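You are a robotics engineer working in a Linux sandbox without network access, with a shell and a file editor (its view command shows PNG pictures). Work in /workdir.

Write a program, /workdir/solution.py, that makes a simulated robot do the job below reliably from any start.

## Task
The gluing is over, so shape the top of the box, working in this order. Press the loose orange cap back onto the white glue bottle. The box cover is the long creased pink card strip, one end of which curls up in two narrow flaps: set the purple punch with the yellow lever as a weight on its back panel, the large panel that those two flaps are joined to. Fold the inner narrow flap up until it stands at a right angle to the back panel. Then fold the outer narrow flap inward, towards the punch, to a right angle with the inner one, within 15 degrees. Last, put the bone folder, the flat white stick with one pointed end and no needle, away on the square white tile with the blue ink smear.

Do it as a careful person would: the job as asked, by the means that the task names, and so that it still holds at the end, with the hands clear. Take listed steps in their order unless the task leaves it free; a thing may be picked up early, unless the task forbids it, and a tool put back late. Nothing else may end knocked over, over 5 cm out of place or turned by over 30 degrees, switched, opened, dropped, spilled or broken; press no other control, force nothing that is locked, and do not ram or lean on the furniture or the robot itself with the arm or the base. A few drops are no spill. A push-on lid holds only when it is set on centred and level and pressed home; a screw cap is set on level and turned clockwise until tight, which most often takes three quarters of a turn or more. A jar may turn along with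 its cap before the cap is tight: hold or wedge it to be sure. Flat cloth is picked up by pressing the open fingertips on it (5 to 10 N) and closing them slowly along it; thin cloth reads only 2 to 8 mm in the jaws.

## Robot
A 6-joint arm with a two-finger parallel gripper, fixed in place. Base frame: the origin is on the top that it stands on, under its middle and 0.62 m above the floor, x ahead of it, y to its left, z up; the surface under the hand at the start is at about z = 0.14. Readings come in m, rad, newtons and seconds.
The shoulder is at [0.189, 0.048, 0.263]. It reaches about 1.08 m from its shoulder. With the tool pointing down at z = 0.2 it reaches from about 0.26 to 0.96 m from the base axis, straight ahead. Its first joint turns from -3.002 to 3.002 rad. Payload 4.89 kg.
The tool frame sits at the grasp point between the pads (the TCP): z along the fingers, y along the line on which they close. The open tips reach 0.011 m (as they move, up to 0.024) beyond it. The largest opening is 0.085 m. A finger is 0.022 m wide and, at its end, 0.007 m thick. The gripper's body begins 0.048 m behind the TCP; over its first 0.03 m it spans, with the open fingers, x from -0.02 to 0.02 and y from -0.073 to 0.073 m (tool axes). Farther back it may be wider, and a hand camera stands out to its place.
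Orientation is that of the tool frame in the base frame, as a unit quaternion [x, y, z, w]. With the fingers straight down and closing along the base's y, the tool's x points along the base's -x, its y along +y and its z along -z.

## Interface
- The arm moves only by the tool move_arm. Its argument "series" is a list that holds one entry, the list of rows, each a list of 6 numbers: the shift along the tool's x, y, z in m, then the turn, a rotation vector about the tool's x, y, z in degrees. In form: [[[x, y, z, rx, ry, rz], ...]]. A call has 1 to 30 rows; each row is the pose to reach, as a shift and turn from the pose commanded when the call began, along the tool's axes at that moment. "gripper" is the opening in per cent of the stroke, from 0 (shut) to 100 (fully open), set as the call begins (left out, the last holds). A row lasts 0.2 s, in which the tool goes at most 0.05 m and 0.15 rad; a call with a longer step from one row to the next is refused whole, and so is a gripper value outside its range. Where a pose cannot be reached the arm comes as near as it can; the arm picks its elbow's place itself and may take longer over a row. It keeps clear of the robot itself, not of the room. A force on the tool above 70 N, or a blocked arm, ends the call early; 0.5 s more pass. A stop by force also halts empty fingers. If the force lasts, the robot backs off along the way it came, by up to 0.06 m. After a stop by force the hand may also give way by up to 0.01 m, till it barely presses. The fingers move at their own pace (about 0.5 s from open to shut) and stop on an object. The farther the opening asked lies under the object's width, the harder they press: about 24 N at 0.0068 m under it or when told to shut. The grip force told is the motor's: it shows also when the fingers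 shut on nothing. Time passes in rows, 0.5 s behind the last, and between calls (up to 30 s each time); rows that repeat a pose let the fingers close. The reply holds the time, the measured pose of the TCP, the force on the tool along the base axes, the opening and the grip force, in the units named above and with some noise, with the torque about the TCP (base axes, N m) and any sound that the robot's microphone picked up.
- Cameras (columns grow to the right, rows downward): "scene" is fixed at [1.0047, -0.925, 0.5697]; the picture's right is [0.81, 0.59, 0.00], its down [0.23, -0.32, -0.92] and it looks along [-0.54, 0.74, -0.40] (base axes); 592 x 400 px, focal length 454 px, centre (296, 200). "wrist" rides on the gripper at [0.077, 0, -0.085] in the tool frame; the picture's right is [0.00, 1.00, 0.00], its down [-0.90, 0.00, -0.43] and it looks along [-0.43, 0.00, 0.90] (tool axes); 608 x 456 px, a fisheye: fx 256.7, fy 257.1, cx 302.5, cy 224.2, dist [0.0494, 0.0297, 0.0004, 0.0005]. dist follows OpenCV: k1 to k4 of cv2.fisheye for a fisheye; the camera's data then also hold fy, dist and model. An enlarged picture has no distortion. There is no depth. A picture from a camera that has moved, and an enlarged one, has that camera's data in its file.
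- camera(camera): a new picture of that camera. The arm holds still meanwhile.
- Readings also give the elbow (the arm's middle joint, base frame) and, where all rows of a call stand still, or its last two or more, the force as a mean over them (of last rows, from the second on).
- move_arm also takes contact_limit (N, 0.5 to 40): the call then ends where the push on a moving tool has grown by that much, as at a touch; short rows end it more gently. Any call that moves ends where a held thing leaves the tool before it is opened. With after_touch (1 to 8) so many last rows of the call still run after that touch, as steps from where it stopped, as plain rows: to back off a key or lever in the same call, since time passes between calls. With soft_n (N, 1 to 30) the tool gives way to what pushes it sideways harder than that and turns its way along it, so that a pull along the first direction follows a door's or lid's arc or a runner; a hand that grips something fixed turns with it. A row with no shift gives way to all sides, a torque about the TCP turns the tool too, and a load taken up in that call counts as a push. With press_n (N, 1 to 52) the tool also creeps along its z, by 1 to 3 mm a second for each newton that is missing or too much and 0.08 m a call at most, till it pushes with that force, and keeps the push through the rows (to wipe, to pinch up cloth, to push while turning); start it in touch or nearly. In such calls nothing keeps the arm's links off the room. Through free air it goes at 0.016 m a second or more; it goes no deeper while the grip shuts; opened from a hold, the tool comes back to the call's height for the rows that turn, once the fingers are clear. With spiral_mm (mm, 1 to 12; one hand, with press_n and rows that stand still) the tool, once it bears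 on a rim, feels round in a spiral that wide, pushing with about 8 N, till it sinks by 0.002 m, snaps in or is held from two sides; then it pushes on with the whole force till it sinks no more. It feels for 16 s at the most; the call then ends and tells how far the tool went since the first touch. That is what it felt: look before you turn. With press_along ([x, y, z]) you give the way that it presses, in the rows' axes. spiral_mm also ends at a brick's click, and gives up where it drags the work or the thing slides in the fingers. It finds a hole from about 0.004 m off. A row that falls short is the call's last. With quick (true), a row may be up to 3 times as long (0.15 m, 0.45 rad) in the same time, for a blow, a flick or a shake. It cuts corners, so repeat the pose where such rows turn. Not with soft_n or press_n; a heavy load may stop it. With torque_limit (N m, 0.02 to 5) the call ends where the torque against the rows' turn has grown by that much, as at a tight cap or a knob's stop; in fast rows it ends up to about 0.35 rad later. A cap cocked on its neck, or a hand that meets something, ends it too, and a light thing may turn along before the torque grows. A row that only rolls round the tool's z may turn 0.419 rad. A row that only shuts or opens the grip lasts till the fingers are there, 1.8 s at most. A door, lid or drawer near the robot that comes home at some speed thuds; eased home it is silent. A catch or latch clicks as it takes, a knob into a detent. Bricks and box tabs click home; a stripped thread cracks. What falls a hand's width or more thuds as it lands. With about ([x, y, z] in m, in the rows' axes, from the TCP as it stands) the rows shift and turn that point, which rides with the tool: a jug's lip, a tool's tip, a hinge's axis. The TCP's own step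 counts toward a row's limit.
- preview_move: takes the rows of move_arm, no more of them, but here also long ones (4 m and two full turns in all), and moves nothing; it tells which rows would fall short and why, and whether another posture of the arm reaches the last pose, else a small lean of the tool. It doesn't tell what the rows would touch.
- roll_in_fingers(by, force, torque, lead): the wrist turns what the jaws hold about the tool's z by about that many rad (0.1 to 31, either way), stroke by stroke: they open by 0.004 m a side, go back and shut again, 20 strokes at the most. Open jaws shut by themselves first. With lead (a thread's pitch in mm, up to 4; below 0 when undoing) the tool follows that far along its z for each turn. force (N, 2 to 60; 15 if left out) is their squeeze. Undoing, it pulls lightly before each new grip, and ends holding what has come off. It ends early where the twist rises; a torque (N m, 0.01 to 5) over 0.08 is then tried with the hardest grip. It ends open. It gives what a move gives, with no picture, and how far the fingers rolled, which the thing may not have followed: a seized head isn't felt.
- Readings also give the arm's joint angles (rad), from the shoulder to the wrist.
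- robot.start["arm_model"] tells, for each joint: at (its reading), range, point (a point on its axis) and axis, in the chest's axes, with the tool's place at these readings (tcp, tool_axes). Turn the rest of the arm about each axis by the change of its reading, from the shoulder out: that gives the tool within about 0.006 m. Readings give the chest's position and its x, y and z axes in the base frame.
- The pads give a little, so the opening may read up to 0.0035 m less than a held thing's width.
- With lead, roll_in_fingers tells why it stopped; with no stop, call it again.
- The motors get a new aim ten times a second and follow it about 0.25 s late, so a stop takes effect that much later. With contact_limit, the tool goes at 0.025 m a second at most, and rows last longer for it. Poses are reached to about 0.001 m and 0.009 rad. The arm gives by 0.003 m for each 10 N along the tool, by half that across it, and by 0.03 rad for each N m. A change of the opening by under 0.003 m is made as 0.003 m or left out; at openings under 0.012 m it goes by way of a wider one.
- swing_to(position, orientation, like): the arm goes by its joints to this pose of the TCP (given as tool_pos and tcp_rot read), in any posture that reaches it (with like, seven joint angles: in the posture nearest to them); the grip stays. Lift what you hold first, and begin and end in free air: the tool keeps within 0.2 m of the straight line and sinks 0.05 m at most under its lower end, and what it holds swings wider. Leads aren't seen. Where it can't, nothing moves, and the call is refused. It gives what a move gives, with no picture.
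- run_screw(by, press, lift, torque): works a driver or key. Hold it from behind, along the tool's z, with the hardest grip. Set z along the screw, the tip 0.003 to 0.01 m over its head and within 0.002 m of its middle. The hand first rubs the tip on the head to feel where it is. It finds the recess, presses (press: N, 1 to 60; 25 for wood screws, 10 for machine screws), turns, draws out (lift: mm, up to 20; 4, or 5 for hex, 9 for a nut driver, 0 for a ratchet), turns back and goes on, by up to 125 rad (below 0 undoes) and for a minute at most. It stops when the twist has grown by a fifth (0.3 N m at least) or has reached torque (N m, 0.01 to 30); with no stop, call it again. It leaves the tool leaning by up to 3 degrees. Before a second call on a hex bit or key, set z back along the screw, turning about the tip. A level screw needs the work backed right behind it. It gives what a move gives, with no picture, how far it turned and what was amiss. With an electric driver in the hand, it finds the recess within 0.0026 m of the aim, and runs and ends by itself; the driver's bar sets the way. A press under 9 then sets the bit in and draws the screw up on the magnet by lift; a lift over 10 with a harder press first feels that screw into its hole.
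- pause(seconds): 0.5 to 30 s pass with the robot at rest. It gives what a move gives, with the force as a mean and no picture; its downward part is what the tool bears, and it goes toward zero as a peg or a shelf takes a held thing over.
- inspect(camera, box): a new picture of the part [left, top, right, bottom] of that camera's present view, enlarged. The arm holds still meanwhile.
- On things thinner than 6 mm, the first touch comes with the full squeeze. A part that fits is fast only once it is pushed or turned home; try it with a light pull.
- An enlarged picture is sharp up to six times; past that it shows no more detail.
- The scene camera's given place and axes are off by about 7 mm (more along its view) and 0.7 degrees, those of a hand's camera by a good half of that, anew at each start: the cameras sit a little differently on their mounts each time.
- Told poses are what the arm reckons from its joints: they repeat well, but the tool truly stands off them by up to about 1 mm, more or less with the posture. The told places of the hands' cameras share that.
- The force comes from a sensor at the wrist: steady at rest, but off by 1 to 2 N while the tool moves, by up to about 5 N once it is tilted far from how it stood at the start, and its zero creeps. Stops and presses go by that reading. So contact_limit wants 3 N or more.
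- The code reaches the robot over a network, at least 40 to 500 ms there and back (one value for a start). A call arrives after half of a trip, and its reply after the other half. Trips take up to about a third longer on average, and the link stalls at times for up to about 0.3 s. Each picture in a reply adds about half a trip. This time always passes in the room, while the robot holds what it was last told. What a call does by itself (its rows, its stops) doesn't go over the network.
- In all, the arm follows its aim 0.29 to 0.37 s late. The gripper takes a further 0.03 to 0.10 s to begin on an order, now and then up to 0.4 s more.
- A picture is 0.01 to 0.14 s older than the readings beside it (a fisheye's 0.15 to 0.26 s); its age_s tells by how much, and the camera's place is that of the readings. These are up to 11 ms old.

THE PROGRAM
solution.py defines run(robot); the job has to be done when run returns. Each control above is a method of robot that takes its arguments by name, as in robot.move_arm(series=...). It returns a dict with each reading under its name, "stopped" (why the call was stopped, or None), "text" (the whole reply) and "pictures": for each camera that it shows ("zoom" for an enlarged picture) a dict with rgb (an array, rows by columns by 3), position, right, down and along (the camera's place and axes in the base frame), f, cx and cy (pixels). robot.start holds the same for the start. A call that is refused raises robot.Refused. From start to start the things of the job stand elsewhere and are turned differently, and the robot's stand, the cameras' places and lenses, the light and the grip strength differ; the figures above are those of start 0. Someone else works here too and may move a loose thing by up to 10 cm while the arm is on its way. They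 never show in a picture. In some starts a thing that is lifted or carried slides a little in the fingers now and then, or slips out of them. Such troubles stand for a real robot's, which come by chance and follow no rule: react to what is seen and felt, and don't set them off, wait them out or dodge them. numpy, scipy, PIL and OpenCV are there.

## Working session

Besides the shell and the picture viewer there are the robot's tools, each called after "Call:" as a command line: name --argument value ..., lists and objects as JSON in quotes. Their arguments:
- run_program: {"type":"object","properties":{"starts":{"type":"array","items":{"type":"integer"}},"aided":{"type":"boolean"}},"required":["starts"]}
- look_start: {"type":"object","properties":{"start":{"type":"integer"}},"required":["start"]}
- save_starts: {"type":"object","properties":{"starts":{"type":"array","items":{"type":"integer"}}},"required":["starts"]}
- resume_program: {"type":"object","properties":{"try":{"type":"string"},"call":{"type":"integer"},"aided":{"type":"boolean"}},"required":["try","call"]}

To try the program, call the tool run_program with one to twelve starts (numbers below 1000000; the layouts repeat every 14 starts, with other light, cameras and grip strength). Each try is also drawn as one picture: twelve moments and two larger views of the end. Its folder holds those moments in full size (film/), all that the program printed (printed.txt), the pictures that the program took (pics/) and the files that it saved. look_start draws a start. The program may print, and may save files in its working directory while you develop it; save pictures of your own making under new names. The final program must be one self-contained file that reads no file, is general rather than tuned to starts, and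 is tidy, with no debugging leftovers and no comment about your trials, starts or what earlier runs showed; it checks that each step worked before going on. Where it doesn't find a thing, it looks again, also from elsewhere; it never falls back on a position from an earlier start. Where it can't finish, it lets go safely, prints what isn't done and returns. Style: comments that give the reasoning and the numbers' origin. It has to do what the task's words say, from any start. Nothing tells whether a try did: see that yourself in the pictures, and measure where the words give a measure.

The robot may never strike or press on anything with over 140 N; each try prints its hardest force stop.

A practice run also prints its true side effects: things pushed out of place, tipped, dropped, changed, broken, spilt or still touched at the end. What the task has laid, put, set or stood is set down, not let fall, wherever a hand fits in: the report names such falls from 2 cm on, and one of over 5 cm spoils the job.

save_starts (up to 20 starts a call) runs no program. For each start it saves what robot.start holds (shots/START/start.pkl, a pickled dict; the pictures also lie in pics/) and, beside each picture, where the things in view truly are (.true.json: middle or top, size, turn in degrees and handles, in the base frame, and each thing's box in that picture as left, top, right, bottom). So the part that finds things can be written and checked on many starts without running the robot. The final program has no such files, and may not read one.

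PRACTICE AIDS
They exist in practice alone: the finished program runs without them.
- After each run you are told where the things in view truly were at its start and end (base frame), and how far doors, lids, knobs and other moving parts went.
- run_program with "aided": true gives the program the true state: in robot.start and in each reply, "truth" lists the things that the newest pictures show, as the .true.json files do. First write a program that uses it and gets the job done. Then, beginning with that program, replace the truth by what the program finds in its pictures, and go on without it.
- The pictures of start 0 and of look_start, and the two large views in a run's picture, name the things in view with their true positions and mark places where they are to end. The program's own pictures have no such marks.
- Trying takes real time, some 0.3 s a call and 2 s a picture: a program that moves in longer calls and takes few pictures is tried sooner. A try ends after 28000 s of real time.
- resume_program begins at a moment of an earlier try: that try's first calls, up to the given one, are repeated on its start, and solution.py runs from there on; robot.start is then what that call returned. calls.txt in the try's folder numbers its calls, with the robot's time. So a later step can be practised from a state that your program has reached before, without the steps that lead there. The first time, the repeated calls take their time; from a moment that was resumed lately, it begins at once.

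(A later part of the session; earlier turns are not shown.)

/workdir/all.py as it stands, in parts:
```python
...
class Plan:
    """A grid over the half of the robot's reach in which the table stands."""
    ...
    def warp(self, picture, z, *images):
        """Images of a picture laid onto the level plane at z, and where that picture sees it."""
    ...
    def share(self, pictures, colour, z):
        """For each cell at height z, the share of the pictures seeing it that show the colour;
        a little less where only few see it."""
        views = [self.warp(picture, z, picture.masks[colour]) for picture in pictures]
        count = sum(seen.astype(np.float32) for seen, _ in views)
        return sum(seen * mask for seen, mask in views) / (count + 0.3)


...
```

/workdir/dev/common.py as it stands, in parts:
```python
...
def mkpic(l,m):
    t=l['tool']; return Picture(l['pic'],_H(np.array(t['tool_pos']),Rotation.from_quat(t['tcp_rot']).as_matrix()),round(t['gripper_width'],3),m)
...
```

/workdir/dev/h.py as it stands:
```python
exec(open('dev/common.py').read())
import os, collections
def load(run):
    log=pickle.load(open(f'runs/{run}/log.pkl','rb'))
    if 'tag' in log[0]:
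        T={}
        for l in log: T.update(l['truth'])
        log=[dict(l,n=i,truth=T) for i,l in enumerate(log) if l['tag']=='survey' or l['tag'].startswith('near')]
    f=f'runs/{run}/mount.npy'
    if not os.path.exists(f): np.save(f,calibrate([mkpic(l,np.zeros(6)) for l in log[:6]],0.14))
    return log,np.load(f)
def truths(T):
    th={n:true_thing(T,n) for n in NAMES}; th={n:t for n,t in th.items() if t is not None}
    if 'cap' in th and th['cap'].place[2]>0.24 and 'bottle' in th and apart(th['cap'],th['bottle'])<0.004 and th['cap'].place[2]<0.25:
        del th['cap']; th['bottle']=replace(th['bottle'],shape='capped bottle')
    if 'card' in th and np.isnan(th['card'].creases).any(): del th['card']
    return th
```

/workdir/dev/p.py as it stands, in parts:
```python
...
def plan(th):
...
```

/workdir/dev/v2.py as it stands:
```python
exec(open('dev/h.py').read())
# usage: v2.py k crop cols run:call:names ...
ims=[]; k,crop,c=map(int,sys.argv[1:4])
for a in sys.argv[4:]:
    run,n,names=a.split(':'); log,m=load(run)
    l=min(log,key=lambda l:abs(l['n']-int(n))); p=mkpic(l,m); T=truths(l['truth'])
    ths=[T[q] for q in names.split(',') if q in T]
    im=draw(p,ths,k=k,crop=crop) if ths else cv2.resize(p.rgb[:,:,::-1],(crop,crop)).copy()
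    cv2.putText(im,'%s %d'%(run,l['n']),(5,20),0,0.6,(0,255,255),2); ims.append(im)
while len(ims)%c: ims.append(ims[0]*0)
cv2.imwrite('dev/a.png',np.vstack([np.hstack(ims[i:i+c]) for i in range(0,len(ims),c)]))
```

Call:
run_program --starts '[8,11,12,13,14,15,17,18]' --aided true

```text
start 8: the program ran to its end; ended at 273 s after 110 calls; force stops 0; side effects: none; picture: runs/016_start8/film.png
truly, at the start (base frame, m): glue bottle middle [0.731, -0.398, 0.206], turned -23.0 degrees; corner punch middle [0.701, -0.218, 0.155], turned 100.0 degrees; box cover back panel top [0.7, -0.47, 0.141], turned 90.0 degrees; box top flap middle [0.638, -0.47, 0.147], turned to 21.9 degrees (shut 90.0, open 0.0); flowered closing flap middle [0.619, -0.47, 0.166], turned to 57.0 degrees (shut 90.0, open 0.0); bone folder middle [0.771, -0.611, 0.143], turned 20.0 degrees; ink mixing tile middle [0.598, -0.069, 0.144], turned -35.0 degrees
truly, at the end (base frame, m): glue bottle middle [0.731, -0.398, 0.206], turned -23.0 degrees; corner punch middle [0.706, -0.47, 0.156], turned -60.0 degrees; box cover back panel top [0.701, -0.47, 0.141], turned 90.0 degrees; box top flap middle [0.655, -0.47, 0.158], turned to 92.1 degrees (shut 90.0, open 0.0); flowered closing flap middle [0.668, -0.47, 0.175], turned to 89.5 degrees (shut 90.0, open 0.0); bone folder middle [0.598, -0.069, 0.15], turned 40.0 degrees; ink mixing tile middle [0.598, -0.069, 0.144], turned -35.0 degrees; glue bottle cap middle [0.731, -0.398, 0.262], turned 0.0 degrees; corner punch lever middle [0.73, -0.457, 0.175], turned to -0.0 degrees (shut 0.0, open 30.0); box cover middle [0.701, -0.47, 0.14], turned 90.0 degrees; box bottom flap middle [0.764, -0.47, 0.142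], turned to 5.2 degrees (shut 90.0, open 0.0); box front flap middle [0.825, -0.47, 0.157], turned to 11.9 degrees (shut 90.0, open 0.0); cork piercing mat middle [0.46, -0.335, 0.143], turned 2.0 degrees; gift card blank middle [0.597, -0.196, 0.14], turned 4.0 degrees; gift card blank middle [0.529, -0.2, 0.14], turned 1.0 degrees; gift card blank middle [0.461, -0.196, 0.14], turned -3.0 degrees
truly, parts that move: box top flap turns from 90 (shut) to 0 (open) degrees: 21.9 at the start, 21.9 to 92.1 on the way, 92.1 at the end; flowered closing flap turns from 90 (shut) to 0 (open) degrees: 57 at the start, 57 to 89.5 on the way, 89.5 at the end; corner punch lever turns from 0 (shut) to 30 (open) degrees: -0 at the start, -0 to -0 on the way, -0 at the end; greeting card front turns from 0 (shut) to 180 (open) degrees: 32 at the start, 32 to 32 on the way, 32 at the end; spray button slides from 0 (shut) to 6 (open) mm: -0 at the start, -0 to -0 on the way, -0 at the end; box bottom flap turns from 90 (shut) to 0 (open) degrees: 5.4 at the start, 5.2 to 5.4 on the way, 5.2 at the end; box front flap turns from 90 (shut) to 0 (open) degrees: 12 at the start, 11.9 to 12 on the way, 11.9 at the end
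All steps are done.

start 11: the program ran to its end; ended at 275 s after 117 calls; force stops 0; side effects: none; picture: runs/016_start11/film.png
truly, at the start (base frame, m): glue bottle middle [0.681, -0.221, 0.206], turned -20.0 degrees; corner punch middle [0.737, -0.388, 0.155], turned 12.0 degrees; box cover back panel top [0.7, -0.47, 0.141], turned 90.0 degrees; box top flap middle [0.638, -0.47, 0.147], turned to 21.9 degrees (shut 90.0, open 0.0); flowered closing flap middle [0.619, -0.47, 0.166], turned to 57.0 degrees (shut 90.0, open 0.0); bone folder middle [0.76, -0.542, 0.143], turned 12.0 degrees; ink mixing tile middle [0.561, -0.087, 0.144], turned 164.0 degrees; gift card blank middle [0.461, -0.196, 0.14], turned -3.0 degrees; gift card blank middle [0.393, -0.2, 0.14], turned 2.0 degrees; cork piercing mat middle [0.46, -0.335, 0.143], turned 2.0 degrees; gift card blank middle [0.529, -0.2, 0.14], turned 1.0 degrees; greeting card front middle [0.419, -0.065, 0.161], turned to 32.0 degrees (shut 0.0, open 180.0); folded greeting card middle [0.425, -0.065, 0.14], turned 3.0 degrees; gift card blank middle [0.597, -0.196, 0.14], turned 4.0 degrees; corner punch lever middle [0.732, -0.361, 0.174], turned to -0.0 degrees (shut 0.0, open 30.0); rubber stamp middle [0.465, 0.055, 0.167], turned -6.0 degrees
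truly, at the end (base frame, m): glue bottle middle [0.681, -0.221, 0.206], turned -21.0 degrees; corner punch middle [0.71, -0.472, 0.156], turned -89.0 degrees; box cover back panel top [0.702, -0.47, 0.141], turned 90.0 degrees; box top flap middle [0.656, -0.47, 0.158], turned to 90.6 degrees (shut 90.0, open 0.0); flowered closing flap middle [0.669, -0.47, 0.176], turned to 86.6 degrees (shut 90.0, open 0.0); bone folder middle [0.561, -0.089, 0.151], turned -46.0 degrees; ink mixing tile middle [0.561, -0.087, 0.144], turned 164.0 degrees; corner punch lever middle [0.737, -0.472, 0.175], turned to -0.0 degrees (shut 0.0, open 30.0); box cover middle [0.702, -0.47, 0.14], turned 90.0 degrees; box bottom flap middle [0.765, -0.47, 0.142], turned to 5.2 degrees (shut 90.0, open 0.0); glue bottle cap middle [0.681, -0.221, 0.262], turned 0.0 degrees; box front flap middle [0.827, -0.47, 0.157], turned to 11.9 degrees (shut 90.0, open 0.0); cork piercing mat middle [0.46, -0.335, 0.143], turned 2.0 degrees; gift card blank middle [0.597, -0.196, 0.14], turned 4.0 degrees; gift card blank middle [0.529, -0.2, 0.14], turned 1.0 degrees; gift card blank middle [0.461, -0.196, 0.14], turned -3.0 degrees
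truly, parts that move: box top flap turns from 90 (shut) to 0 (open) degrees: 21.9 at the start, 21.9 to 90.6 on the way, 90.6 at the end; flowered closing flap turns from 90 (shut) to 0 (open) degrees: 57 at the start, 57 to 86.6 on the way, 86.6 at the end; greeting card front turns from 0 (shut) to 180 (open) degrees: 32 at the start, 32 to 32 on the way, 32 at the end; corner punch lever turns from 0 (shut) to 30 (open) degrees: -0 at the start, -0 to -0 on the way, -0 at the end; spray button slides from 0 (shut) to 6 (open) mm: -0 at the start, -0 to -0 on the way, -0 at the end; box bottom flap turns from 90 (shut) to 0 (open) degrees: 5.4 at the start, 5.2 to 5.4 on the way, 5.2 at the end; box front flap turns from 90 (shut) to 0 (open) degrees: 12 at the start, 11.9 to 12 on the way, 11.9 at the end
All steps are done.

start 12: the program ran to its end; ended at 302 s after 120 calls; force stops 0; side effects: none; picture: runs/016_start12/film.png
truly, at the start (base frame, m): glue bottle middle [0.788, -0.237, 0.206], turned -24.0 degrees; corner punch middle [0.674, -0.218, 0.155], turned 115.0 degrees; box cover back panel top [0.65, -0.47, 0.141], turned 90.0 degrees; box top flap middle [0.588, -0.47, 0.147], turned to 21.9 degrees (shut 90.0, open 0.0); flowered closing flap middle [0.569, -0.47, 0.166], turned to 57.0 degrees (shut 90.0, open 0.0); bone folder middle [0.725, -0.615, 0.143], turned -119.0 degrees; ink mixing tile middle [0.513, -0.096, 0.144], turned 89.0 degrees; cork piercing mat middle [0.41, -0.335, 0.143], turned 2.0 degrees; gift card blank middle [0.343, -0.2, 0.14], turned 2.0 degrees
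truly, at the end (base frame, m): glue bottle middle [0.788, -0.237, 0.206], turned -24.0 degrees; corner punch middle [0.66, -0.469, 0.156], turned -89.0 degrees; box cover back panel top [0.653, -0.47, 0.141], turned 90.0 degrees; box top flap middle [0.606, -0.47, 0.158], turned to 89.4 degrees (shut 90.0, open 0.0); flowered closing flap middle [0.619, -0.47, 0.176], turned to 88.5 degrees (shut 90.0, open 0.0); bone folder middle [0.513, -0.096, 0.15], turned -136.0 degrees; ink mixing tile middle [0.513, -0.096, 0.144], turned 89.0 degrees; corner punch lever middle [0.687, -0.469, 0.175], turned to -0.0 degrees (shut 0.0, open 30.0); box cover middle [0.653, -0.47, 0.14], turned 90.0 degrees; box bottom flap middle [0.716, -0.47, 0.142], turned to 5.1 degrees (shut 90.0, open 0.0); box front flap middle [0.777, -0.47, 0.157], turned to 11.8 degrees (shut 90.0, open 0.0); cork piercing mat middle [0.41, -0.335, 0.143], turned 2.0 degrees; glue bottle cap middle [0.788, -0.237, 0.262], turned 1.0 degrees; gift card blank middle [0.547, -0.196, 0.14], turned 4.0 degrees; gift card blank middle [0.479, -0.2, 0.14], turned 1.0 degrees; gift card blank middle [0.411, -0.196, 0.14], turned -3.0 degrees
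truly, parts that move: box top flap turns from 90 (shut) to 0 (open) degrees: 21.9 at the start, 21.9 to 89.4 on the way, 89.4 at the end; flowered closing flap turns from 90 (shut) to 0 (open) degrees: 57 at the start, 57 to 88.5 on the way, 88.5 at the end; corner punch lever turns from 0 (shut) to 30 (open) degrees: -0 at the start, -0 to -0 on the way, -0 at the end; spray button slides from 0 (shut) to 6 (open) mm: -0 at the start, -0 to -0 on the way, -0 at the end; box front flap turns from 90 (shut) to 0 (open) degrees: 12 at the start, 11.8 to 12 on the way, 11.8 at the end; box bottom flap turns from 90 (shut) to 0 (open) degrees: 5.4 at the start, 5.1 to 5.4 on the way, 5.1 at the end; greeting card front turns from 0 (shut) to 180 (open) degrees: 32 at the start, 32 to 32 on the way, 32 at the end
All steps are done.

start 13: the program ran to its end; ended at 308 s after 143 calls; force stops 0; side effects: none; picture: runs/016_start13/film.png
truly, at the start (base frame, m): glue bottle middle [0.7, -0.371, 0.206], turned -41.0 degrees; corner punch middle [0.607, -0.313, 0.155], turned -142.0 degrees; box cover back panel top [0.65, -0.47, 0.141], turned 90.0 degrees; box top flap middle [0.588, -0.47, 0.148], turned to 22.0 degrees (shut 90.0, open 0.0); flowered closing flap middle [0.57, -0.47, 0.167], turned to 57.0 degrees (shut 90.0, open 0.0); bone folder middle [0.529, -0.559, 0.143], turned -139.0 degrees; ink mixing tile middle [0.572, -0.091, 0.144], turned 156.0 degrees; cork piercing mat middle [0.41, -0.335, 0.143], turned 2.0 degrees; gift card blank middle [0.343, -0.2, 0.14], turned 2.0 degrees; gift card blank middle [0.411, -0.196, 0.14], turned -3.0 degrees; gift card blank middle [0.479, -0.2, 0.14], turned 1.0 degrees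; corner punch lever middle [0.624, -0.334, 0.174], turned to -0.0 degrees (shut 0.0, open 30.0); greeting card front middle [0.369, -0.065, 0.161], turned to 32.0 degrees (shut 0.0, open 180.0); gift card blank middle [0.547, -0.196, 0.14], turned 4.0 degrees
truly, at the end (base frame, m): glue bottle middle [0.701, -0.372, 0.206], turned -41.0 degrees; corner punch middle [0.655, -0.47, 0.156], turned -89.0 degrees; box cover back panel top [0.651, -0.47, 0.141], turned 90.0 degrees; box top flap middle [0.605, -0.47, 0.158], turned to 91.9 degrees (shut 90.0, open 0.0); flowered closing flap middle [0.618, -0.47, 0.176], turned to 87.0 degrees (shut 90.0, open 0.0); bone folder middle [0.572, -0.092, 0.15], turned -129.0 degrees; ink mixing tile middle [0.572, -0.091, 0.144], turned 156.0 degrees; glue bottle cap middle [0.701, -0.372, 0.262], turned 0.0 degrees; corner punch lever middle [0.682, -0.47, 0.175], turned to -0.0 degrees (shut 0.0, open 30.0); box cover middle [0.651, -0.47, 0.14], turned 90.0 degrees; box bottom flap middle [0.714, -0.47, 0.142], turned to 5.1 degrees (shut 90.0, open 0.0); box front flap middle [0.775, -0.469, 0.157], turned to 11.8 degrees (shut 90.0, open 0.0); cork piercing mat middle [0.41, -0.335, 0.143], turned 2.0 degrees; gift card blank middle [0.547, -0.196, 0.14], turned 4.0 degrees; gift card blank middle [0.479, -0.2, 0.14], turned 1.0 degrees; gift card blank middle [0.411, -0.196, 0.14], turned -3.0 degrees
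truly, parts that move: box top flap turns from 90 (shut) to 0 (open) degrees: 22 at the start, 22 to 91.9 on the way, 91.9 at the end; flowered closing flap turns from 90 (shut) to 0 (open) degrees: 57 at the start, 57 to 87 on the way, 87 at the end; corner punch lever turns from 0 (shut) to 30 (open) degrees: -0 at the start, -0 to -0 on the way, -0 at the end; greeting card front turns from 0 (shut) to 180 (open) degrees: 32 at the start, 32 to 32 on the way, 32 at the end; spray button slides from 0 (shut) to 6 (open) mm: -0 at the start, -0 to -0 on the way, -0 at the end; box front flap turns from 90 (shut) to 0 (open) degrees: 12 at the start, 11.8 to 12 on the way, 11.8 at the end; box bottom flap turns from 90 (shut) to 0 (open) degrees: 5.8 at the start, 5.1 to 5.8 on the way, 5.1 at the end
All steps are done.

start 14: the program ran to its end; ended at 349 s after 140 calls; force stops 0; side effects: none; picture: runs/016_start14/film.png
truly, at the start (base frame, m): glue bottle middle [0.727, -0.264, 0.206], turned 100.0 degrees; corner punch middle [0.685, -0.376, 0.155], turned -34.0 degrees; box cover back panel top [0.65, -0.47, 0.141], turned 90.0 degrees; box top flap middle [0.588, -0.47, 0.147], turned to 21.9 degrees (shut 90.0, open 0.0); flowered closing flap middle [0.569, -0.47, 0.166], turned to 57.0 degrees (shut 90.0, open 0.0); bone folder middle [0.707, -0.532, 0.143], turned -177.0 degrees; ink mixing tile middle [0.547, -0.067, 0.144], turned -98.0 degrees; ink blending tool middle [0.49, 0.055, 0.172], turned 0.0 degrees; spray bottle cap middle [0.822, -0.094, 0.246], turned 150.0 degrees; spray button middle [0.822, -0.094, 0.248], slid to -0.0 (shut 0.0, open 0.006); plywood coaster blank middle [0.565, 0.055, 0.142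], turned -4.0 degrees; word sticker middle [0.761, 0.057, 0.198], turned -19.0 degrees; word sticker middle [0.749, 0.024, 0.177], turned -19.0 degrees; rubber stamp middle [0.415, 0.055, 0.167], turned -6.0 degrees; greeting card front middle [0.369, -0.065, 0.161], turned to 32.0 degrees (shut 0.0, open 180.0); wet wipe pack middle [0.722, -0.102, 0.15]
truly, at the end (base frame, m): glue bottle middle [0.728, -0.264, 0.206], turned 100.0 degrees; corner punch middle [0.658, -0.468, 0.156], turned 180.0 degrees; box cover back panel top [0.652, -0.47, 0.141], turned 90.0 degrees; box top flap middle [0.606, -0.47, 0.158], turned to 91.8 degrees (shut 90.0, open 0.0); flowered closing flap middle [0.619, -0.47, 0.175], turned to 89.0 degrees (shut 90.0, open 0.0); bone folder middle [0.547, -0.066, 0.15], turned 127.0 degrees; ink mixing tile middle [0.547, -0.067, 0.144], turned -98.0 degrees; corner punch lever middle [0.658, -0.495, 0.175], turned to -0.0 degrees (shut 0.0, open 30.0); box cover middle [0.652, -0.47, 0.14], turned 90.0 degrees; box bottom flap middle [0.715, -0.47, 0.14], turned to 0.0 degrees (shut 90.0, open 0.0); glue bottle cap middle [0.728, -0.264, 0.262], turned 0.0 degrees; box front flap middle [0.778, -0.47, 0.15], turned to 11.8 degrees (shut 90.0, open 0.0); cork piercing mat middle [0.41, -0.335, 0.143], turned 2.0 degrees; gift card blank middle [0.547, -0.196, 0.14], turned 4.0 degrees; gift card blank middle [0.479, -0.2, 0.14], turned 1.0 degrees; gift card blank middle [0.411, -0.196, 0.14], turned -3.0 degrees
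truly, parts that move: box top flap turns from 90 (shut) to 0 (open) degrees: 21.9 at the start, 21.9 to 91.8 on the way, 91.8 at the end; flowered closing flap turns from 90 (shut) to 0 (open) degrees: 57 at the start, 57 to 89 on the way, 89 at the end; spray button slides from 0 (shut) to 6 (open) mm: -0 at the start, -0 to -0 on the way, -0 at the end; greeting card front turns from 0 (shut) to 180 (open) degrees: 32 at the start, 32 to 32 on the way, 32 at the end; corner punch lever turns from 0 (shut) to 30 (open) degrees: -0 at the start, -0 to -0 on the way, -0 at the end; box front flap turns from 90 (shut) to 0 (open) degrees: 12 at the start, 11.8 to 12 on the way, 11.8 at the end; box bottom flap turns from 90 (shut) to 0 (open) degrees: 5.4 at the start, 0 to 5.4 on the way, 0 at the end
All steps are done.

start 15: the program ran to its end; ended at 322 s after 129 calls; force stops 0; side effects: none; picture: runs/016_start15/film.png
truly, at the start (base frame, m): glue bottle middle [0.83, -0.22, 0.206], turned -159.0 degrees; corner punch middle [0.68, -0.315, 0.155], turned -28.0 degrees; box cover back panel top [0.7, -0.47, 0.141], turned 90.0 degrees; box top flap middle [0.638, -0.47, 0.147], turned to 21.9 degrees (shut 90.0, open 0.0); flowered closing flap middle [0.619, -0.47, 0.166], turned to 57.0 degrees (shut 90.0, open 0.0); bone folder middle [0.894, -0.586, 0.143], turned 148.0 degrees; ink mixing tile middle [0.599, -0.051, 0.144], turned -86.0 degrees; cork piercing mat middle [0.46, -0.335, 0.143], turned 2.0 degrees; gift card blank middle [0.393, -0.2, 0.14], turned 2.0 degrees
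truly, at the end (base frame, m): glue bottle middle [0.83, -0.221, 0.206], turned -159.0 degrees; corner punch middle [0.709, -0.471, 0.156], turned -90.0 degrees; box cover back panel top [0.702, -0.47, 0.141], turned 90.0 degrees; box top flap middle [0.656, -0.47, 0.158], turned to 88.3 degrees (shut 90.0, open 0.0); flowered closing flap middle [0.668, -0.47, 0.176], turned to 87.5 degrees (shut 90.0, open 0.0); bone folder middle [0.6, -0.051, 0.15], turned 34.0 degrees; ink mixing tile middle [0.599, -0.051, 0.144], turned -86.0 degrees; corner punch lever middle [0.736, -0.472, 0.175], turned to -0.0 degrees (shut 0.0, open 30.0); box cover middle [0.702, -0.47, 0.14], turned 90.0 degrees; box bottom flap middle [0.765, -0.47, 0.142], turned to 5.2 degrees (shut 90.0, open 0.0); box front flap middle [0.827, -0.47, 0.157], turned to 11.8 degrees (shut 90.0, open 0.0); cork piercing mat middle [0.46, -0.335, 0.143], turned 2.0 degrees; glue bottle cap middle [0.83, -0.221, 0.262], turned -2.0 degrees; gift card blank middle [0.597, -0.196, 0.14], turned 4.0 degrees; gift card blank middle [0.529, -0.2, 0.14], turned 1.0 degrees; gift card blank middle [0.461, -0.196, 0.14], turned -3.0 degrees
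truly, parts that move: box top flap turns from 90 (shut) to 0 (open) degrees: 21.9 at the start, 21.9 to 88.3 on the way, 88.3 at the end; flowered closing flap turns from 90 (shut) to 0 (open) degrees: 57 at the start, 57 to 87.5 on the way, 87.5 at the end; corner punch lever turns from 0 (shut) to 30 (open) degrees: -0 at the start, -0 to -0 on the way, -0 at the end; spray button slides from 0 (shut) to 6 (open) mm: -0 at the start, -0 to -0 on the way, -0 at the end; greeting card front turns from 0 (shut) to 180 (open) degrees: 32 at the start, 32 to 32 on the way, 32 at the end; box bottom flap turns from 90 (shut) to 0 (open) degrees: 5.4 at the start, 5.2 to 5.4 on the way, 5.2 at the end; box front flap turns from 90 (shut) to 0 (open) degrees: 12 at the start, 11.8 to 12 on the way, 11.8 at the end
All steps are done.

start 17: the program ran to its end; ended at 356 s after 159 calls; force stops 0; side effects: none; picture: runs/016_start17/film.png
truly, at the start (base frame, m): glue bottle middle [0.726, -0.328, 0.206], turned -48.0 degrees; corner punch middle [0.676, -0.228, 0.155], turned 45.0 degrees; box cover back panel top [0.65, -0.47, 0.141], turned 90.0 degrees; box top flap middle [0.588, -0.47, 0.147], turned to 21.9 degrees (shut 90.0, open 0.0); flowered closing flap middle [0.569, -0.47, 0.166], turned to 57.0 degrees (shut 90.0, open 0.0); bone folder middle [0.784, -0.608, 0.143], turned -60.0 degrees; ink mixing tile middle [0.534, -0.083, 0.144], turned 12.0 degrees
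truly, at the end (base frame, m): glue bottle middle [0.726, -0.328, 0.206], turned -48.0 degrees; corner punch middle [0.66, -0.47, 0.156], turned -89.0 degrees; box cover back panel top [0.652, -0.47, 0.141], turned 90.0 degrees; box top flap middle [0.606, -0.47, 0.158], turned to 92.4 degrees (shut 90.0, open 0.0); flowered closing flap middle [0.62, -0.47, 0.175], turned to 91.3 degrees (shut 90.0, open 0.0); bone folder middle [0.534, -0.084, 0.15], turned -32.0 degrees; ink mixing tile middle [0.534, -0.083, 0.144], turned 12.0 degrees; corner punch lever middle [0.687, -0.47, 0.175], turned to -0.0 degrees (shut 0.0, open 30.0); glue bottle cap middle [0.726, -0.328, 0.262], turned -1.0 degrees; box cover middle [0.652, -0.47, 0.14], turned 90.0 degrees; box bottom flap middle [0.715, -0.47, 0.142], turned to 5.2 degrees (shut 90.0, open 0.0); box front flap middle [0.776, -0.47, 0.157], turned to 11.9 degrees (shut 90.0, open 0.0); cork piercing mat middle [0.41, -0.335, 0.143], turned 2.0 degrees; gift card blank middle [0.547, -0.196, 0.14], turned 4.0 degrees; gift card blank middle [0.479, -0.2, 0.14], turned 1.0 degrees; gift card blank middle [0.411, -0.196, 0.14], turned -3.0 degrees
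truly, parts that move: box top flap turns from 90 (shut) to 0 (open) degrees: 21.9 at the start, 21.9 to 92.4 on the way, 92.4 at the end; flowered closing flap turns from 90 (shut) to 0 (open) degrees: 57 at the start, 57 to 91.3 on the way, 91.3 at the end; corner punch lever turns from 0 (shut) to 30 (open) degrees: -0 at the start, -0 to -0 on the way, -0 at the end; spray button slides from 0 (shut) to 6 (open) mm: -0 at the start, -0 to -0 on the way, -0 at the end; box front flap turns from 90 (shut) to 0 (open) degrees: 12 at the start, 11.9 to 12 on the way, 11.9 at the end; box bottom flap turns from 90 (shut) to 0 (open) degrees: 5.4 at the start, 5.2 to 5.4 on the way, 5.2 at the end; greeting card front turns from 0 (shut) to 180 (open) degrees: 32 at the start, 32 to 32 on the way, 32 at the end
All steps are done.

start 18: the program ran to its end; ended at 595 s after 225 calls; force stops 0; side effects: none; picture: runs/016_start18/film.png
truly, at the start (base frame, m): glue bottle middle [0.685, -0.231, 0.206], turned -59.0 degrees; corner punch middle [0.679, -0.332, 0.155], turned 127.0 degrees; box cover back panel top [0.65, -0.47, 0.141], turned 90.0 degrees; box top flap middle [0.588, -0.47, 0.147], turned to 21.9 degrees (shut 90.0, open 0.0); flowered closing flap middle [0.569, -0.47, 0.166], turned to 57.0 degrees (shut 90.0, open 0.0); bone folder middle [0.549, -0.467, 0.143], turned -120.0 degrees; ink mixing tile middle [0.562, -0.1, 0.144], turned 76.0 degrees; gift card blank middle [0.411, -0.196, 0.14], turned -3.0 degrees; gift card blank middle [0.343, -0.2, 0.14], turned 2.0 degrees; greeting card front middle [0.369, -0.065, 0.161], turned to 32.0 degrees (shut 0.0, open 180.0); gift card blank middle [0.479, -0.2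, 0.14], turned 1.0 degrees; folded greeting card middle [0.375, -0.065, 0.14], turned 3.0 degrees; cork piercing mat middle [0.41, -0.335, 0.143], turned 2.0 degrees; gift card blank middle [0.547, -0.196, 0.14], turned 4.0 degrees; rubber stamp middle [0.415, 0.055, 0.167], turned -6.0 degrees; rubber stamp middle [0.345, 0.055, 0.167], turned 4.0 degrees
truly, at the end (base frame, m): glue bottle middle [0.685, -0.231, 0.206], turned -59.0 degrees; corner punch middle [0.661, -0.469, 0.156], turned -90.0 degrees; box cover back panel top [0.653, -0.47, 0.141], turned 90.0 degrees; box top flap middle [0.606, -0.47, 0.158], turned to 86.8 degrees (shut 90.0, open 0.0); flowered closing flap middle [0.615, -0.47, 0.183], turned to 57.0 degrees (shut 90.0, open 0.0); bone folder middle [0.549, -0.467, 0.143], turned -120.0 degrees; ink mixing tile middle [0.562, -0.1, 0.144], turned 76.0 degrees; corner punch lever middle [0.688, -0.469, 0.175], turned to -0.0 degrees (shut 0.0, open 30.0); box cover middle [0.653, -0.47, 0.14], turned 90.0 degrees; box bottom flap middle [0.717, -0.47, 0.142], turned to 5.3 degrees (shut 90.0, open 0.0); box front flap middle [0.778, -0.47, 0.157], turned to 11.9 degrees (shut 90.0, open 0.0); glue bottle cap middle [0.685, -0.231, 0.262], turned 0.0 degrees; cork piercing mat middle [0.41, -0.335, 0.143], turned 2.0 degrees; gift card blank middle [0.547, -0.196, 0.14], turned 4.0 degrees; gift card blank middle [0.479, -0.2, 0.14], turned 1.0 degrees; gift card blank middle [0.411, -0.196, 0.14], turned -3.0 degrees
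truly, parts that move: box top flap turns from 90 (shut) to 0 (open) degrees: 21.9 at the start, 21.9 to 86.8 on the way, 86.8 at the end; flowered closing flap turns from 90 (shut) to 0 (open) degrees: 57 at the start, 57 to 57 on the way, 57 at the end; greeting card front turns from 0 (shut) to 180 (open) degrees: 32 at the start, 32 to 32 on the way, 32 at the end; corner punch lever turns from 0 (shut) to 30 (open) degrees: -0 at the start, -0 to -0 on the way, -0 at the end; spray button slides from 0 (shut) to 6 (open) mm: -0 at the start, -0 to -0 on the way, -0 at the end; box front flap turns from 90 (shut) to 0 (open) degrees: 12 at the start, 11.9 to 12 on the way, 11.9 at the end; box bottom flap turns from 90 (shut) to 0 (open) degrees: 5.4 at the start, 5.3 to 5.4 on the way, 5.3 at the end
Not done: fold the outer flap inward; put the bone folder on the tile
```

```bash
cd /workdir; cat > dev/s.sh <<'E'
# short digest of the logs of a run
for d in /workdir/runs/$1_start*; do echo == $d; grep -v -E "glance moved \[\]|feel|carry \[|stroke|__init|close_on|fit_held|heard: thud|survey bottle|measure_fl" $d/out.txt | cut -c1-200; done
E
sh dev/s.sh 016; sed -n 22,45p runs/016_start18/out.txt | cut -c1-200; grep -A12 "fit_held" runs/016_start17/out.txt | sed -n 1,16p | cut -c1-150; tail -14 runs/016_start14/out.txt | cut -c1-150
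```

```text
== /workdir/runs/016_start11
    40 heard: snap 96.4
All steps are done.
== /workdir/runs/016_start12
    41 heard: snap 104.2
All steps are done.
== /workdir/runs/016_start13
    29 heard: snap 70.8
   STOP 48 stopped in row 7: the held thing left the tool; the commanded pose is now the measured one
   SLIDE 48 103.1 punch [19.1 39.7 39.7  0. ] [0.6225, -0.4032, 0.2002]
set the punch on the back panel: the arm did not get where it should (stopped in row 7: the held thing left the tool; the commanded pose is now the measured one)
   TRUTH 72 156.7 corner punch now [0.638, -0.288, 0.155] by [0.021 0.071 0.   ] tilt 0
 73 glance moved ['punch'] punch(-0.5 -0.9 -0.4 y0) 
set the punch on the back panel: planning anew, as the punch moved
All steps are done.
== /workdir/runs/016_start14
    29 heard: snap 78.9
   STOP 96 stopped in row 6: the held thing left the tool; the commanded pose is now the measured one
   SLIDE 96 238.9 folder [ -7.3 -41.4  64.3  -1. ] [0.6822, -0.4944, 0.2289]
put the bone folder on the tile: the arm did not get where it should (stopped in row 6: the held thing left the tool; the commanded pose is now the measured one)
All steps are done.
== /workdir/runs/016_start15
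    42 heard: snap 107.6
 74 glance moved ['punch'] punch(16.1 -0.7 -0.8 y-1) 
fold the inner flap up: planning anew, as the punch moved
122 glance moved ['punch'] tile(-0.1 0.3 -0.3 y0) folder(2.3 2.8 0.5 y1) 
All steps are done.
== /workdir/runs/016_start17
    42 heard: snap 94.9
   STOP 59 stopped in row 10: the held thing left the tool; the commanded pose is now the measured one
   SLIDE 59 127.4 punch [35.4 29.1 41.2  0. ] [0.6116, -0.3586, 0.2014]
set the punch on the back panel: the arm did not get where it should (stopped in row 10: the held thing left the tool; the commanded pose is now the measured one)
105 glance moved ['punch'] punch(13.7 -3.3 -0.4 y-4) 
fold the inner flap up: planning anew, as the punch moved
All steps are done.
== /workdir/runs/016_start18
   SLIDE 27 73.8 cap [ 0.1 -0.6 -2.3  0. ] [0.6865, -0.2323, 0.2804]
    29 heard: snap 79.5
   SLIDE 49 125.1 punch [-1.3  1.2  7.  -2. ] [0.6563, -0.4701, 0.2052]
fold the outer flap inward: the outer flap is folded too far
 96 glance moved ['punch'] punch(21.8 1.1 -0.8 y6) 
fold the inner flap up: planning anew, as the punch moved
104 glance moved ['punch'] punch(0.9 -0.9 -0.8 y-0) 
set the punch on the back panel: planning anew, as the punch moved
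fold the outer flap inward: the outer flap is folded too far
fold the outer flap inward: the outer flap is folded too far
fold the outer flap inward: the outer flap is folded too far
fold the outer flap inward: the outer flap is folded too far
fold the outer flap inward: the outer flap is folded too far
fold the outer flap inward: the outer flap is folded too far
fold the outer flap inward: the outer flap is folded too far
Not done: fold the outer flap inward; put the bone folder on the tile
== /workdir/runs/016_start8
    29 heard: snap 78.5
All steps are done.
 50 glance moved [] card(0.1 -0.6 0.0 y0 19.7/21.9 166.9/57.0) 
 51 feel True above far by 14.0 
 55 glance moved [] punch(1.4 -0.7 0.2 y1) 
 60 measure_flaps card(-0.4 -0.6 0.0 y0 21.8/21.9 180.0/57.0) 
 63 glance moved [] punch(1.4 -0.7 0.2 y1) 
 73 measure_flaps card(0.1 -0.7 0.0 y0 85.6/86.8 175.3/57.0) 
 73 stroke [0.5965, -0.4584, 0.2612] y-60 p-30 
fold the outer flap inward: the outer flap is folded too far
 87 survey bottle(0.0 -1.0 0.0 y-0) card(0.4 -0.7 0.0 y0 86.0/86.8 180.6/57.0) tile(-0.5 -1.2 -0.3 y0) folder(0.6 0.1 0.5 y0) punch(0.4 -1.2 0.2 y0) table 0.1400 [8s]
 93 measure_flaps card(0.0 -0.6 0.0 y0 83.1/86.8 175.3/57.0) 
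 96 glance moved ['punch'] punch(21.8 1.1 -0.8 y6) 
 96 stroke [0.5783, -0.4706, 0.3306] y0 p-12 
fold the inner flap up: planning anew, as the punch moved
101 measure_flaps card(0.1 -0.6 0.0 y0 85.4/86.8 186.0/57.0) 
104 glance moved ['punch'] punch(0.9 -0.9 -0.8 y-0) 
set the punch on the back panel: planning anew, as the punch moved
fold the outer flap inward: the outer flap is folded too far
117 survey bottle(-0.0 -1.0 0.0 y-0) card(1.4 -0.3 0.0 y-0 84.0/86.8 186.0/57.0) tile(-0.4 -1.2 -0.3 y0) folder(0.5 0.0 0.5 y0) punch(0.8 -1.5 -0.8 y-0) table 0.1400 [7s]
123 measure_flaps card(0.1 -0.4 0.0 y0 85.6/86.8 186.0/57.0) 
fold the outer flap inward: the outer flap is folded too far
137 survey bottle(-0.0 -1.1 0.0 y-0) card(0.4 -0.8 0.0 y0 85.5/86.8 186.2/57.0) tile(-0.5 -1.3 -0.3 y0) folder(0.5 0.0 0.5 y0) punch(0.6 -1.4 -0.8 y-0) table 0.1400 [9s]
143 measure_flaps card(0.4 -0.5 0.0 y0 85.7/86.8 186.4/57.0) 
fold the outer flap inward: the outer flap is folded too far
157 survey bottle(-0.0 -1.1 0.0 y-0) card(1.9 -0.5 0.0 y-0 83.0/86.8 186.5/57.0) tile(-0.5 -1.3 -0.3 y0) folder(0.6 0.2 0.5 y0) punch(0.6 -1.5 -0.8 y0) table 0.1400 [9s]
 23 fit_held_cap cap(1.7 0.5 -1.3 y-0) fit cap(1.7 0.4 -1.7 y0) 0.27 
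 24 carry [0.7278, -0.3285, 0.3175] y30 p0 
 25 glance moved [] bottle(1.9 0.2 -0.6 y-0) 
 27 fit_held_cap cap(1.3 -0.0 -1.3 y-0) fit cap(1.3 -0.0 -1.6 y0) 0.46 
 28 feel True above far by 8.5 
 35 glance moved [] bottle(2.3 0.2 -0.6 y-0) 
 37 glance moved [] bottle(2.3 -0.1 -0.6 y-0) 
 39 glance moved [] bottle(2.0 -0.1 -0.6 y-0) 
 41 feel True above far by 8.3 
    42 heard: snap 94.9
 44 glance moved [] bottle(2.6 -0.0 -0.6 y-0) 
 49 measure_flaps card(2.4 -0.4 -0.6 y0 21.6/21.9 56.6/57.0) 
 52 glance moved [] punch(1.3 -0.7 -0.4 y-0) 
 54 glance moved [] punch(1.8 0.5 -0.4 y0) 
 56 feel False above far by 0.3 
 57 close_on punch [0.6773, -0.2273, 0.1613] y-44 p-0 w0.0684  
 96 carry [0.6822, -0.4944, 0.2289] y14 p-1 
put the bone folder on the tile: the arm did not get where it should (stopped in row 6: the held thing left the tool; the commanded pose is now the me
110 survey bottle(0.6 0.6 -0.1 y0) card(0.2 0.6 -0.1 y0 91.3/91.8 89.1/89.0) tile(1.0 0.9 -0.4 y0) punch(-0.4 0.1 0.1 y1) folder(2.7 0.4 0.4 y0) table
116 measure_flaps card(0.3 0.8 -0.1 y-0 91.9/91.8 88.3/89.0) 
119 glance moved [] folder(-0.3 0.4 0.4 y0) 
121 glance moved [] folder(1.4 1.1 0.4 y0) 
123 feel True above far by 6.5 
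125 close_on folder [0.7091, -0.5303, 0.1671] y8 p12 w0.0196  
128 carry [0.5479, -0.066, 0.2074] y-53 p12 
129 glance moved [] tile(1.0 0.9 -0.4 y0) 
130 feel True above far by 7.7 
134 glance moved [] tile(1.0 0.8 -0.4 y0) folder(0.5 1.7 0.4 y0) 
139 measure_flaps card(0.2 0.7 -0.1 y0 92.5/91.8 88.4/89.0) 
All steps are done.
```

```bash
cd /workdir && grep -E "survey|measure" runs/016_start18/out.txt | head -3 | cut -c1-200; python3 dev/v2.py 4 400 4 016_start18:35:card 016_start18:38:card 016_start18:71:card,punch 016_start18:73:card,punch 016_start18:5:card 016_start18:7:card 016_start18:9:card 016_start18:13:card; cp dev/a.png dev/b.png
cat > dev/t9.py <<'E'
exec(open('dev/h.py').read())
ims=[]
for run in sys.argv[1:]:
    log,m=load(run); P=[mkpic(l,m) for l in log[:6]]; plan=Plan(0.003); th=truths(log[6]['truth'])
    im=np.zeros(plan.shape+(3,),'f4'); n=0
    for p in P:
        s,*c=plan.warp(p,0.14,*[p.rgb[...,k] for k in (2,1,0)]); im+=np.dstack(c)*s[...,None]; n=n+s
    im=(im/np.maximum(n,1)[...,None]).astype('uint8')
    for h,col in ((0.038,(0,255,0)),(0.06,(0,0,255))):
        solid=plan.share(P,'bare',0.14+h)<0.05
        cv2.drawContours(im,cv2.findContours(solid.astype('uint8'),1,1)[0],-1,col,1)
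    ims.append(cv2.resize(im[::-1],None,fx=2,fy=2))
cv2.imwrite('dev/a.png',np.hstack(ims))
E
python3 dev/t9.py 016_start18 016_start11 010_start5
```

```text
 13 survey bottle(-0.4 -1.2 0.0 y-0) punch(-0.8 -1.5 0.2 y0) card(-0.2 -0.7 0.0 y0 22.8/21.9 74.6/57.0) tile(-0.5 -1.2 -0.3 y0) folder(0.3 -0.1 0.5 y0) cap(-0.6 -1.3 0.0 y0) table 0.1400 [17s]
 39 measure_flaps card(0.1 -0.6 0.0 y0 19.7/21.9 166.9/57.0) 
 60 measure_flaps card(-0.4 -0.6 0.0 y0 21.8/21.9 180.0/57.0) 
```

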